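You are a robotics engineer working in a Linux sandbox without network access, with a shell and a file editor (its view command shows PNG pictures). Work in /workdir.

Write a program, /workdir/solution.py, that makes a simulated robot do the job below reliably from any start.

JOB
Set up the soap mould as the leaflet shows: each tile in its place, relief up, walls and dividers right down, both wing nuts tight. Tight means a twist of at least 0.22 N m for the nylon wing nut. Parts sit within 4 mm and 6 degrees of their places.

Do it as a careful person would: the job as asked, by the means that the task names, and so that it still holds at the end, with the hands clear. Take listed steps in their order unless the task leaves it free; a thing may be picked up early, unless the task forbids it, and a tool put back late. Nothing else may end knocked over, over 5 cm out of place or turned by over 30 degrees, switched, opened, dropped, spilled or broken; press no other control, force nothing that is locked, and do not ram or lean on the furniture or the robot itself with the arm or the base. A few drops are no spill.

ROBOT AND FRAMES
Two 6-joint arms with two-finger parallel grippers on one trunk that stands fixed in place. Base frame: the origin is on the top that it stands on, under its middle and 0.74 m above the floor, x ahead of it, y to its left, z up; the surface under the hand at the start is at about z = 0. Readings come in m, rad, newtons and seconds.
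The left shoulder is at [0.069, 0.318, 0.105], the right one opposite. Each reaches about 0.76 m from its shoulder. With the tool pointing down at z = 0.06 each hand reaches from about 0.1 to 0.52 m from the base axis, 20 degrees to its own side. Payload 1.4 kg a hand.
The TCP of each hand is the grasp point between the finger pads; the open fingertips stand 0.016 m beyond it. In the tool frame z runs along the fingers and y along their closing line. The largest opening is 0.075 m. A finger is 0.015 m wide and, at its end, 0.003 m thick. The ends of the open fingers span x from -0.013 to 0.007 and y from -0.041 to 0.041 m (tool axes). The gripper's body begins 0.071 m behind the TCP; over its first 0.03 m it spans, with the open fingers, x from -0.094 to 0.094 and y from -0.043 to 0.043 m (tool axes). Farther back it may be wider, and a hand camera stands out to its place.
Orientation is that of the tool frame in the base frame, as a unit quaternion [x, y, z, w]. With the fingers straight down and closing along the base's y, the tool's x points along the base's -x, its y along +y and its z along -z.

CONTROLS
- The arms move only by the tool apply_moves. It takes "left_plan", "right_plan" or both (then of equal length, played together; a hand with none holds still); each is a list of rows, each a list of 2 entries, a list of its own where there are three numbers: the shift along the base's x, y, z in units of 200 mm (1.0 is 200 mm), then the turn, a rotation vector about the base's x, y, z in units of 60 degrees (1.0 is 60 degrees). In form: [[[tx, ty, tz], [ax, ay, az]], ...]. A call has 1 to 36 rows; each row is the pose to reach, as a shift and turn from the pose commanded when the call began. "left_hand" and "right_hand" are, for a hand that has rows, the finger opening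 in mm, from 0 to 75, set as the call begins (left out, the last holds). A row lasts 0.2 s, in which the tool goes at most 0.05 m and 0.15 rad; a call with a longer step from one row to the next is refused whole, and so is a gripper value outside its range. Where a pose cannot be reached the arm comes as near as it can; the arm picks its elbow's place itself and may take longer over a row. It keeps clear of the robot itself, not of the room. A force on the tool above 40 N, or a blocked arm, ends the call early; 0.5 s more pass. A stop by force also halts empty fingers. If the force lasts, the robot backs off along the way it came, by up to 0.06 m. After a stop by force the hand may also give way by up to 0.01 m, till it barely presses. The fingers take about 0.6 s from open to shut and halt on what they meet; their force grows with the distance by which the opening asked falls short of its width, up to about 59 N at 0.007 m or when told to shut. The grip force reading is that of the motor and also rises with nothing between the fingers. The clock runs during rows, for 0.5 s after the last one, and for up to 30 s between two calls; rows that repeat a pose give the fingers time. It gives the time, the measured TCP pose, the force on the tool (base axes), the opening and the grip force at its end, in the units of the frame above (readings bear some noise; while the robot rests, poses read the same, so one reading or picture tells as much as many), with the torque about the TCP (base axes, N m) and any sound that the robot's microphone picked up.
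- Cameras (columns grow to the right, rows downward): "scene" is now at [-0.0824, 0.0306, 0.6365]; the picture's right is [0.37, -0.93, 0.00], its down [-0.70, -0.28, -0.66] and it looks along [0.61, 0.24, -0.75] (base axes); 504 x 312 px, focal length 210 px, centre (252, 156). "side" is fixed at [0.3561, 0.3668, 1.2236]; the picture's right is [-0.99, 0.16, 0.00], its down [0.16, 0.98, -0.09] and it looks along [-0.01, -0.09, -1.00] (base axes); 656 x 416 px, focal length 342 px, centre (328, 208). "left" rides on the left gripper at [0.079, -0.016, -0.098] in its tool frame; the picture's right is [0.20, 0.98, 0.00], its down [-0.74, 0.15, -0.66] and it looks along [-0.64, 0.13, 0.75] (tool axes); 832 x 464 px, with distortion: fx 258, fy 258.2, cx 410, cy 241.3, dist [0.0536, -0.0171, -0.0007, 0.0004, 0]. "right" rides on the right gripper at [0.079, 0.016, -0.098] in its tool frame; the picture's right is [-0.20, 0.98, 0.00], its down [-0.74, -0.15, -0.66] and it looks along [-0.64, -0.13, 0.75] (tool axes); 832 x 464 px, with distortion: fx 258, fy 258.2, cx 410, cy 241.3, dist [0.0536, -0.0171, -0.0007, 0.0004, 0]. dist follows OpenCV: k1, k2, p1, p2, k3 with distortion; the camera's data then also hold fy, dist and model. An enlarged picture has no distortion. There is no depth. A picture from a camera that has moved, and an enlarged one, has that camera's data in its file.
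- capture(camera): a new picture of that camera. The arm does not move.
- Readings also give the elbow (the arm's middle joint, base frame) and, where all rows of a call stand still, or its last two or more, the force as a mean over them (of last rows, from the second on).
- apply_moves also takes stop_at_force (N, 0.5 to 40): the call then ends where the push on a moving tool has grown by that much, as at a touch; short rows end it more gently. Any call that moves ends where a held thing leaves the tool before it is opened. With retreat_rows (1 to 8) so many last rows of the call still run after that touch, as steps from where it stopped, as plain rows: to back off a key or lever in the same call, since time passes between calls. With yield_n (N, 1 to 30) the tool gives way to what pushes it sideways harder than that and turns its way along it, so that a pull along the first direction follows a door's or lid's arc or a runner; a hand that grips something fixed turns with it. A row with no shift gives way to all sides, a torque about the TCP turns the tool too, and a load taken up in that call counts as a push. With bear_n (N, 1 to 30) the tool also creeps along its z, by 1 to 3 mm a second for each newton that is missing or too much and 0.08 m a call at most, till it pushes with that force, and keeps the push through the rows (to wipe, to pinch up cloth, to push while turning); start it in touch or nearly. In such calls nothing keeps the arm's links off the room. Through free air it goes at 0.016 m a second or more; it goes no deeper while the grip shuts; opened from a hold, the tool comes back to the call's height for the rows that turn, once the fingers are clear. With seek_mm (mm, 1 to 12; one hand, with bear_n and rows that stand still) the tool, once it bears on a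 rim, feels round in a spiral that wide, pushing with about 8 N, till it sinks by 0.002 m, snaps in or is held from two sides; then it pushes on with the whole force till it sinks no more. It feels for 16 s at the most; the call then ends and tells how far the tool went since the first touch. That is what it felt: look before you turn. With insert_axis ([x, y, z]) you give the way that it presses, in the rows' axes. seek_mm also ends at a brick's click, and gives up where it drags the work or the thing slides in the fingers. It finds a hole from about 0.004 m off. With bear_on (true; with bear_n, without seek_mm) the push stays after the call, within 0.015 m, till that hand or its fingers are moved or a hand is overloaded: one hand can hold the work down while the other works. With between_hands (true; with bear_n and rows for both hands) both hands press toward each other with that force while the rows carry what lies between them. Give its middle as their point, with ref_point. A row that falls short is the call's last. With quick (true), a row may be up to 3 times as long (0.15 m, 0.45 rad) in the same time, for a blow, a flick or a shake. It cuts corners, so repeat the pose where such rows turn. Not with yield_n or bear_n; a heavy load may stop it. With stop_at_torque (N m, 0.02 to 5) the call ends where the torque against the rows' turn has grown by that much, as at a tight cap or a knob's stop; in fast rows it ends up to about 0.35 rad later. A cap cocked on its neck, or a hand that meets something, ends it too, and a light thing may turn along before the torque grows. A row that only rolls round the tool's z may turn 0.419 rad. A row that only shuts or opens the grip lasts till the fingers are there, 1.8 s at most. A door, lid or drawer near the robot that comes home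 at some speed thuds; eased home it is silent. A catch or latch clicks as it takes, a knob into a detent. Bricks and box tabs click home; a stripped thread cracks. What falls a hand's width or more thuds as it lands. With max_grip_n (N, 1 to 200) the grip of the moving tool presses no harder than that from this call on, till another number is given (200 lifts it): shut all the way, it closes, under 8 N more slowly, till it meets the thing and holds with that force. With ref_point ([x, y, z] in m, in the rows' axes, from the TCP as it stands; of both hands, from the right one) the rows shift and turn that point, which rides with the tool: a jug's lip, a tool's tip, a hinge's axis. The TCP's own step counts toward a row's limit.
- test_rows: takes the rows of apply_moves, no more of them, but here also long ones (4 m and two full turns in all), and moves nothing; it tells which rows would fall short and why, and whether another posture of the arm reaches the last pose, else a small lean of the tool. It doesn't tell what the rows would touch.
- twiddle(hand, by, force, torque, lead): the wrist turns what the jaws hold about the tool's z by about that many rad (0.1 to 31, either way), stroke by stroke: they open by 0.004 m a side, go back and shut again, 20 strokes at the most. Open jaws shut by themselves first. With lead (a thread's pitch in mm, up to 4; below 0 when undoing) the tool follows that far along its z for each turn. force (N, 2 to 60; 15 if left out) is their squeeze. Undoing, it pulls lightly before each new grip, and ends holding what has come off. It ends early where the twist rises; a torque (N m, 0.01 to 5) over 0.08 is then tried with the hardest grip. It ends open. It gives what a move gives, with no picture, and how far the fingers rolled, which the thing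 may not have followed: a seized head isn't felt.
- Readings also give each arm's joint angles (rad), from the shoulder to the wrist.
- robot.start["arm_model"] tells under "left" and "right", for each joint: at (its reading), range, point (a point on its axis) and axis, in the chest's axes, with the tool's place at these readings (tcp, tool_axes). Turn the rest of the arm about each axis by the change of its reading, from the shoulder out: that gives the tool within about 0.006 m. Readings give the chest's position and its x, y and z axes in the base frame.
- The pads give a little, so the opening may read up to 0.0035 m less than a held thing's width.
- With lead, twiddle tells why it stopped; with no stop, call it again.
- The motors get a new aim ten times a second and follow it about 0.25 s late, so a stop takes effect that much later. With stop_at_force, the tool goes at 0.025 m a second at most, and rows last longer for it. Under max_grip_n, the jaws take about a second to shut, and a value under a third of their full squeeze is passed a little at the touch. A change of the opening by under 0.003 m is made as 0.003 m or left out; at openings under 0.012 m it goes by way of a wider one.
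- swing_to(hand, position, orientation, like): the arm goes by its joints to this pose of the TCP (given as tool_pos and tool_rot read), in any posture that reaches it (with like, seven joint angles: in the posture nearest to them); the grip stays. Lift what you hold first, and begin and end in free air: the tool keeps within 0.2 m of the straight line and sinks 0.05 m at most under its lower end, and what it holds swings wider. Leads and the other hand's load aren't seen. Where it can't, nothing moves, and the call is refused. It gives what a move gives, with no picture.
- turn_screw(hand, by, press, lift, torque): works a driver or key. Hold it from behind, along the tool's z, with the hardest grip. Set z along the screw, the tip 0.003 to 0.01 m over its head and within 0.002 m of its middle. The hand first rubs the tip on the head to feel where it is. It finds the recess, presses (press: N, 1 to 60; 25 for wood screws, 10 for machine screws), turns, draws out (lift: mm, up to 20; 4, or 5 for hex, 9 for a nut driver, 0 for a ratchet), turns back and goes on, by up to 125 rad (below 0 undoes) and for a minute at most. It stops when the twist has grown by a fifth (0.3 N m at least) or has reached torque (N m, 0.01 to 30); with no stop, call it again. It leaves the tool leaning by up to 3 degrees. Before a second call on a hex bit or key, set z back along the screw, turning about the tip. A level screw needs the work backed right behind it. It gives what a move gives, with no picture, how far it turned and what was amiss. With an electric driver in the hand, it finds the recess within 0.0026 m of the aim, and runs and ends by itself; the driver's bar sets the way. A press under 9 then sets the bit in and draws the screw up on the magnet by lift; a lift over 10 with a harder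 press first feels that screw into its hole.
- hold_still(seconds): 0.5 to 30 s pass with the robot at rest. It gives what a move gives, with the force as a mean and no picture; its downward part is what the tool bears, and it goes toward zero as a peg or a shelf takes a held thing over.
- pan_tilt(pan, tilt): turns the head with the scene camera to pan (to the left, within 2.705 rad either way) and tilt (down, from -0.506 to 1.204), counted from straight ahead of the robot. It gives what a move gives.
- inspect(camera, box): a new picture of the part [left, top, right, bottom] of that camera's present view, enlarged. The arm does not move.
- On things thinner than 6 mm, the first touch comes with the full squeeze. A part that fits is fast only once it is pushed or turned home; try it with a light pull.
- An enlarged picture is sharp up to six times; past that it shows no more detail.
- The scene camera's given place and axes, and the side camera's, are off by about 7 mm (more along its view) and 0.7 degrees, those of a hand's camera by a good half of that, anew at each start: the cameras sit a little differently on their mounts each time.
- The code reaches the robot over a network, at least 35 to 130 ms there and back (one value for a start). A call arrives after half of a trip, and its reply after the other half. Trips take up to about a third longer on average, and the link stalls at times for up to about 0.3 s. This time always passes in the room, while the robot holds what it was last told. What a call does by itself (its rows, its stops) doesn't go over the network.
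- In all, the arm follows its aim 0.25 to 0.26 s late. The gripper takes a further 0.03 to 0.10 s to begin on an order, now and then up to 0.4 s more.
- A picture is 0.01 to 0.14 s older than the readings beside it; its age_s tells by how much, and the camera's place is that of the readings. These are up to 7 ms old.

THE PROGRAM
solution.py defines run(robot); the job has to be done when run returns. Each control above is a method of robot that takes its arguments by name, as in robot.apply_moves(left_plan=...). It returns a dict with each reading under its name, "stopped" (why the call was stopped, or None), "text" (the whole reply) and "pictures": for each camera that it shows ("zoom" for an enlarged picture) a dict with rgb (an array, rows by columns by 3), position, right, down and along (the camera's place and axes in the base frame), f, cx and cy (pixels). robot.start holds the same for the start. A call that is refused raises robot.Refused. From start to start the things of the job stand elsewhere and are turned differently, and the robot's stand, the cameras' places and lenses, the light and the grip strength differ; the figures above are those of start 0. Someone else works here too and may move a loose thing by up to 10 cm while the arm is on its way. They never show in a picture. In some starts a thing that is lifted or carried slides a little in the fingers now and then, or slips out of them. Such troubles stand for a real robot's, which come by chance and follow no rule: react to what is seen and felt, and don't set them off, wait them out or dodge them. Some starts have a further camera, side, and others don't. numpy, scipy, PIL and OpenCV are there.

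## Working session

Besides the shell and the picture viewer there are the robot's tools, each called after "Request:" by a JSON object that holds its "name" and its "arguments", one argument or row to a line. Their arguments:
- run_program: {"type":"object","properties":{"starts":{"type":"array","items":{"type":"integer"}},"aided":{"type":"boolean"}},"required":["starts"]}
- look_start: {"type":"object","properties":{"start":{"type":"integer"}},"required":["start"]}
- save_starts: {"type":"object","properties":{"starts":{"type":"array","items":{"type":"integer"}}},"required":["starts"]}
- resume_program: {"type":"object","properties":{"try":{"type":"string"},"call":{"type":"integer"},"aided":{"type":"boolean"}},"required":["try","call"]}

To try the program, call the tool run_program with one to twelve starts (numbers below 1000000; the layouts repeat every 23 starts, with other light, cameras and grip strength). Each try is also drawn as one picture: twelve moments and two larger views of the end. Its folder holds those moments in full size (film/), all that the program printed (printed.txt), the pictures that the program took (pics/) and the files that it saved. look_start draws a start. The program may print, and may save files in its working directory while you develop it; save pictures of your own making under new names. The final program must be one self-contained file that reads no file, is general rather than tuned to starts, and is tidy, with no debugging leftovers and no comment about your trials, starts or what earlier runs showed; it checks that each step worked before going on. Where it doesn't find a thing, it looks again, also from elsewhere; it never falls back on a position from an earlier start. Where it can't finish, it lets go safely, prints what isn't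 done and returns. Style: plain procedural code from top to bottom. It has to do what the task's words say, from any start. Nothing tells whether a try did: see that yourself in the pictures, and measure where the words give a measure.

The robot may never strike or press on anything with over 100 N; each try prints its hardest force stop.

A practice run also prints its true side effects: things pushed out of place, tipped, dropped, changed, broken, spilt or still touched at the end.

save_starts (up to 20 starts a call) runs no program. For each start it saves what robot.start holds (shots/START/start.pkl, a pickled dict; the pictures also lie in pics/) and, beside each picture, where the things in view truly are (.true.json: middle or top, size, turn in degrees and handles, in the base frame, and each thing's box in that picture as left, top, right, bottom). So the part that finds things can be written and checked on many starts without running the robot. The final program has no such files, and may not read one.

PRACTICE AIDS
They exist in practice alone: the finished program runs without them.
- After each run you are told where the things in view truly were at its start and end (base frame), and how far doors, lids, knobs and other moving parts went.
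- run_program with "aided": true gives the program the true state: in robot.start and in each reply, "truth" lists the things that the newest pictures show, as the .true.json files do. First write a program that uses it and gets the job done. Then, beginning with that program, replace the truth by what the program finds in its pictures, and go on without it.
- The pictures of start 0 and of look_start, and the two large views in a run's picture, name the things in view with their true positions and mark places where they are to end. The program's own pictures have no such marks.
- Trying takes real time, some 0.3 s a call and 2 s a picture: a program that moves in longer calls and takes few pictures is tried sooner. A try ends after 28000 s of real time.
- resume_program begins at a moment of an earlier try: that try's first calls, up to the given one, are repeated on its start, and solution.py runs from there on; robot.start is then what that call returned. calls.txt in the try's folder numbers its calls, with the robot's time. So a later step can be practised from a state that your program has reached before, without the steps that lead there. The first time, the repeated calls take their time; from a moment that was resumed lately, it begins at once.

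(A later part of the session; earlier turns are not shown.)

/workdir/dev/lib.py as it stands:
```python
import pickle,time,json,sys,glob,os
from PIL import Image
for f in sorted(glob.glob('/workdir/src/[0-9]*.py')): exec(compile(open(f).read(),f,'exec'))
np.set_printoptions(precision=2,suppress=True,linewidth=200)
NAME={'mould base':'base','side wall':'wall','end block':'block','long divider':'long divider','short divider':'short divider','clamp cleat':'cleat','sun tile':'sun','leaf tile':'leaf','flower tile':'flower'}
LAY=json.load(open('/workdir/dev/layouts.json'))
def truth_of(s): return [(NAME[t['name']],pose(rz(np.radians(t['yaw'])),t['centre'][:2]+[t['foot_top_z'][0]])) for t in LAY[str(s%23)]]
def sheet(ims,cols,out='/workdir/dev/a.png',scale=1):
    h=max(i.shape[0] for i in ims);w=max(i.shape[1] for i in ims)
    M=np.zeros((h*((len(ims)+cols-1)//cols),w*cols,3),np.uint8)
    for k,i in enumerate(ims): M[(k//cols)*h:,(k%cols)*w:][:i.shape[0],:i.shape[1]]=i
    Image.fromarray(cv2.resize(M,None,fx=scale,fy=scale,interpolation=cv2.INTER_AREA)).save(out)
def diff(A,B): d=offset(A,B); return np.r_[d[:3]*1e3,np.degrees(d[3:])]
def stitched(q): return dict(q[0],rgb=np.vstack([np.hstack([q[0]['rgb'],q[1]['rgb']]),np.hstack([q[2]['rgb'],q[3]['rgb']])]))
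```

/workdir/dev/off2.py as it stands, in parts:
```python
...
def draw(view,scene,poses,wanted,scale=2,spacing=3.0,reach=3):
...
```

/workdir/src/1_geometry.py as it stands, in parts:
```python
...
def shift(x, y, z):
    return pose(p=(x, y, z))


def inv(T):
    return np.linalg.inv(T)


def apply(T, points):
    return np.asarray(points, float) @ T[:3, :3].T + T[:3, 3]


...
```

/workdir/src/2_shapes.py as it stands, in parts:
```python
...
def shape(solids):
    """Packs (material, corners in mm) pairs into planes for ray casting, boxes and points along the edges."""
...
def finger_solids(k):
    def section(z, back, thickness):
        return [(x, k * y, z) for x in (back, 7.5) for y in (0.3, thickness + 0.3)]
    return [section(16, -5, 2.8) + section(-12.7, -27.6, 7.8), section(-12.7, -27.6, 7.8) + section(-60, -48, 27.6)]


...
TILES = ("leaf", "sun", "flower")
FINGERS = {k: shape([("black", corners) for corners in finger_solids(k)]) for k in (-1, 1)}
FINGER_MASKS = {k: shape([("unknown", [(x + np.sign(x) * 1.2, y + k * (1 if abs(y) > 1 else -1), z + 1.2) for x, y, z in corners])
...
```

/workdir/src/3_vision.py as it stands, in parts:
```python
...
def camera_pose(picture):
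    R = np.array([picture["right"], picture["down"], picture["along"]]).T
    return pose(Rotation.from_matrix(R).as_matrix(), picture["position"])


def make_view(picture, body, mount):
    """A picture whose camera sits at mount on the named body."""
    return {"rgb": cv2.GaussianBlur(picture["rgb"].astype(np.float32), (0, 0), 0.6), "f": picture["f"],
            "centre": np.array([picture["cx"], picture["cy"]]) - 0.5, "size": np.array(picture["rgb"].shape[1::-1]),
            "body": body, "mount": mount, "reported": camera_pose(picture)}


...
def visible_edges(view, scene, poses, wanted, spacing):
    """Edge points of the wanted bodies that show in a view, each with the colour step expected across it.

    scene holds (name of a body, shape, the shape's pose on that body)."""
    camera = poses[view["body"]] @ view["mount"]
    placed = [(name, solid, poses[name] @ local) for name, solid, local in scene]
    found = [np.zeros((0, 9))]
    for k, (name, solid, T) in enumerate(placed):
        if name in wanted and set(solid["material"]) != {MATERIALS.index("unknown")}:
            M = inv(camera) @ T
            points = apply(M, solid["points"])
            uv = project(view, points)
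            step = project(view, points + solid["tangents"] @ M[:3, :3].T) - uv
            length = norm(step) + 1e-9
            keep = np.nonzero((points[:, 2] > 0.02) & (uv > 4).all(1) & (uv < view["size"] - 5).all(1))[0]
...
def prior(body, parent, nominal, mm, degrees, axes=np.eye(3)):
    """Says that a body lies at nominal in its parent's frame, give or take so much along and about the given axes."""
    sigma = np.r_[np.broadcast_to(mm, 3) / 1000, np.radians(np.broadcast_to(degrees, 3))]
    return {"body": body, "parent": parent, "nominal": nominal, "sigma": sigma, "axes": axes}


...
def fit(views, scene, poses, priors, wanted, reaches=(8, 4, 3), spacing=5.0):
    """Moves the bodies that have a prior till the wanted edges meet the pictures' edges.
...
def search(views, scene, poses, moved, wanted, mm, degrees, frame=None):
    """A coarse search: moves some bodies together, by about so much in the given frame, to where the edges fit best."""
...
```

View /workdir/dev/a.png

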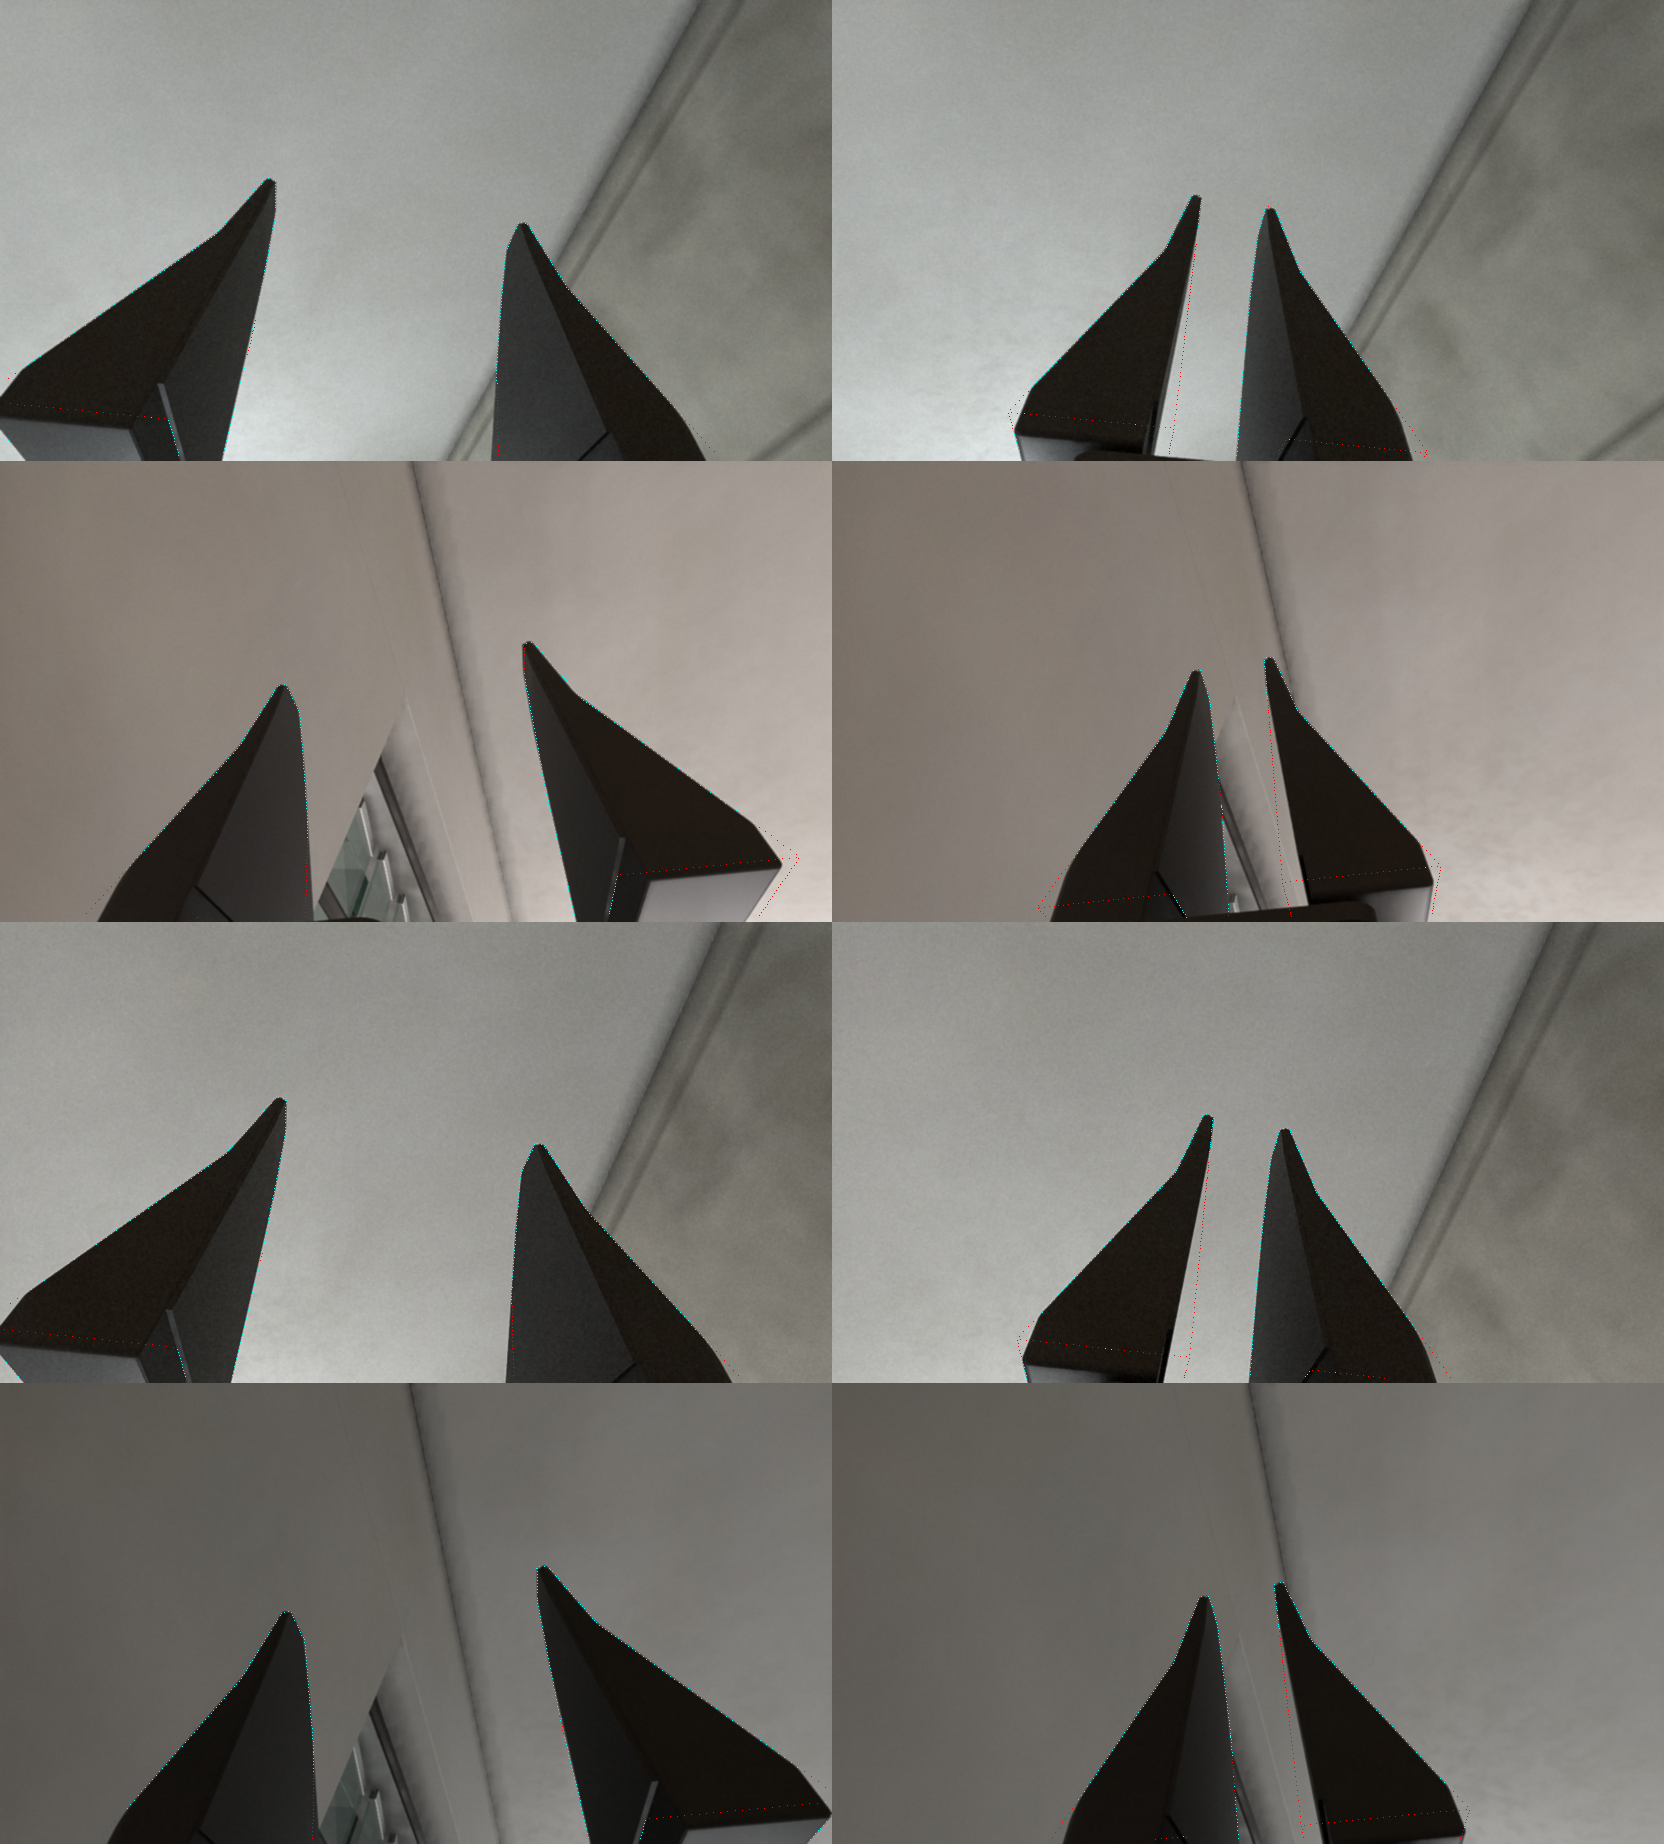

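```bash
cd /workdir && python - <<'E'
s=open('src/2_shapes.py').read()
s=s.replace('''FINGERS = {k: shape([("black", corners) for corners in finger_solids(k)]) for k in (-1, 1)}''','''FINGERS = {k: shape(list(zip(("black", "unknown"), finger_solids(k)))) for k in (-1, 1)}''')
open('src/2_shapes.py','w').write(s)
s=open('src/3_vision.py').read()
s=s.replace('''    camera = poses[view["body"]] @ view["mount"]
    placed = [(name, solid, poses[name] @ local) for name, solid, local in scene]
    found = [np''','''    camera, scene = poses[view["body"]] @ view["mount"], scene + view.get("only here", [])
    placed = [(name, solid, poses[name] @ local) for name, solid, local in scene]
    found = [np''')
open('src/3_vision.py','w').write(s)
E
cat > dev/off3.py <<'E'
exec(open('dev/off2.py').read().split("if __name__")[0])
ims=[];tips=[]
for s in (23,25,28,35,42,44):
    L=pickle.load(open(f'runs/010_start{s}/log.pkl','rb'))
    for i in (0,2):
        views=[]
        for a,o,T,p in L['fingers'][i:i+2]:
            nominal=inv(T)@camera_pose(p)
            views.append(dict(make_view(p,'camera',np.eye(4)),**{'only here':[("hand", FINGERS[k], shift(0, k * o / 2, 0)) for k in (-1, 1)]}))
        poses={'hand':np.eye(4),'camera':nominal}
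        start = search(views, [], poses, ["camera"], {"hand"}, 3.5, 0.1)
        r = fit(views, [], start, [prior("camera", None, nominal, 4, 0.2)], {"hand"}, (5, 3, 2), 2.0)
        tip=apply(nominal@inv(r['poses']['camera']),[0,0,0.016])-[0,0,0.016]; tips.append(tip*1e3)
        print(s,a,o,round(r['share']['hand'],2),diff(r['poses']['camera'],nominal),'tip',tip*1e3, nominal[:3,3]*1e3)
        if s in(23,42): ims+=[draw(v,[],r['poses'],['hand'],scale=2)[280:720,400:1300] for v in views]
print(np.mean(tips,0),np.std(tips,0))
sheet(ims,2)
E
python dev/off3.py
```

```text
23 left 0.0197 0.96 [-0.68  2.34  2.88 -0.2   0.12  0.1 ] tip [ 0.47 -2.59 -2.99] [ 78.85 -15.73 -98.8 ]
23 right 0.0202 0.93 [ 0.49  0.49  0.18 -0.01  0.11  0.02] tip [-0.71 -0.48 -0.33] [ 79.13  16.71 -98.69]
25 left 0.0197 0.96 [ 4.84 -1.33 -3.39 -0.22  0.01 -0.15] tip [-4.9   0.67  3.43] [ 78.59 -15.11 -97.5 ]
25 right 0.0204 0.93 [ 1.07  0.75 -2.52 -0.26  0.11  0.02] tip [-1.29 -1.23  2.29] [ 78.82  17.16 -97.46]
28 left 0.0198 0.96 [-3.08  1.96  0.24  0.02  0.    0.26] tip [ 3.13 -1.56 -0.26] [ 78.49 -15.6  -96.4 ]
28 right 0.0195 0.92 [-3.36 -2.41  2.36 -0.02  0.06  0.07] tip [ 3.22  2.46 -2.45] [ 78.92  16.93 -96.56]
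35 left 0.0205 0.95 [ 4.58 -3.73 -1.35  0.11  0.1   0.11] tip [-4.74  4.11  1.17] [ 78.93 -16.84 -99.18]
35 right 0.0202 0.95 [-3.4   0.35  7.53 -0.08  0.04  0.17] tip [ 3.27 -0.27 -7.61] [ 79.15  16.05 -99.36]
42 left 0.0203 0.96 [-3.59 -0.44  5.31  0.28  0.08  0.24] tip [ 3.5   1.28 -5.5 ] [ 78.91 -15.68 -98.79]
42 right 0.02 0.96 [-0.53 -2.41  5.62  0.1   0.    0.12] tip [ 0.49  2.78 -5.6 ] [ 79.01  16.77 -98.92]
44 left 0.0195 0.95 [-0.1   1.01  0.74  0.15  0.11 -0.19] tip [-0.17 -0.98 -0.93] [ 78.78 -16.51 -98.88]
44 right 0.0205 0.93 [ 3.42  1.34  0.74 -0.04  0.03  0.21] tip [-3.55 -1.11 -0.8 ] [ 79.06  16.09 -99.02]
[-0.11  0.26 -1.63] [2.95 1.94 3.2 ]
```

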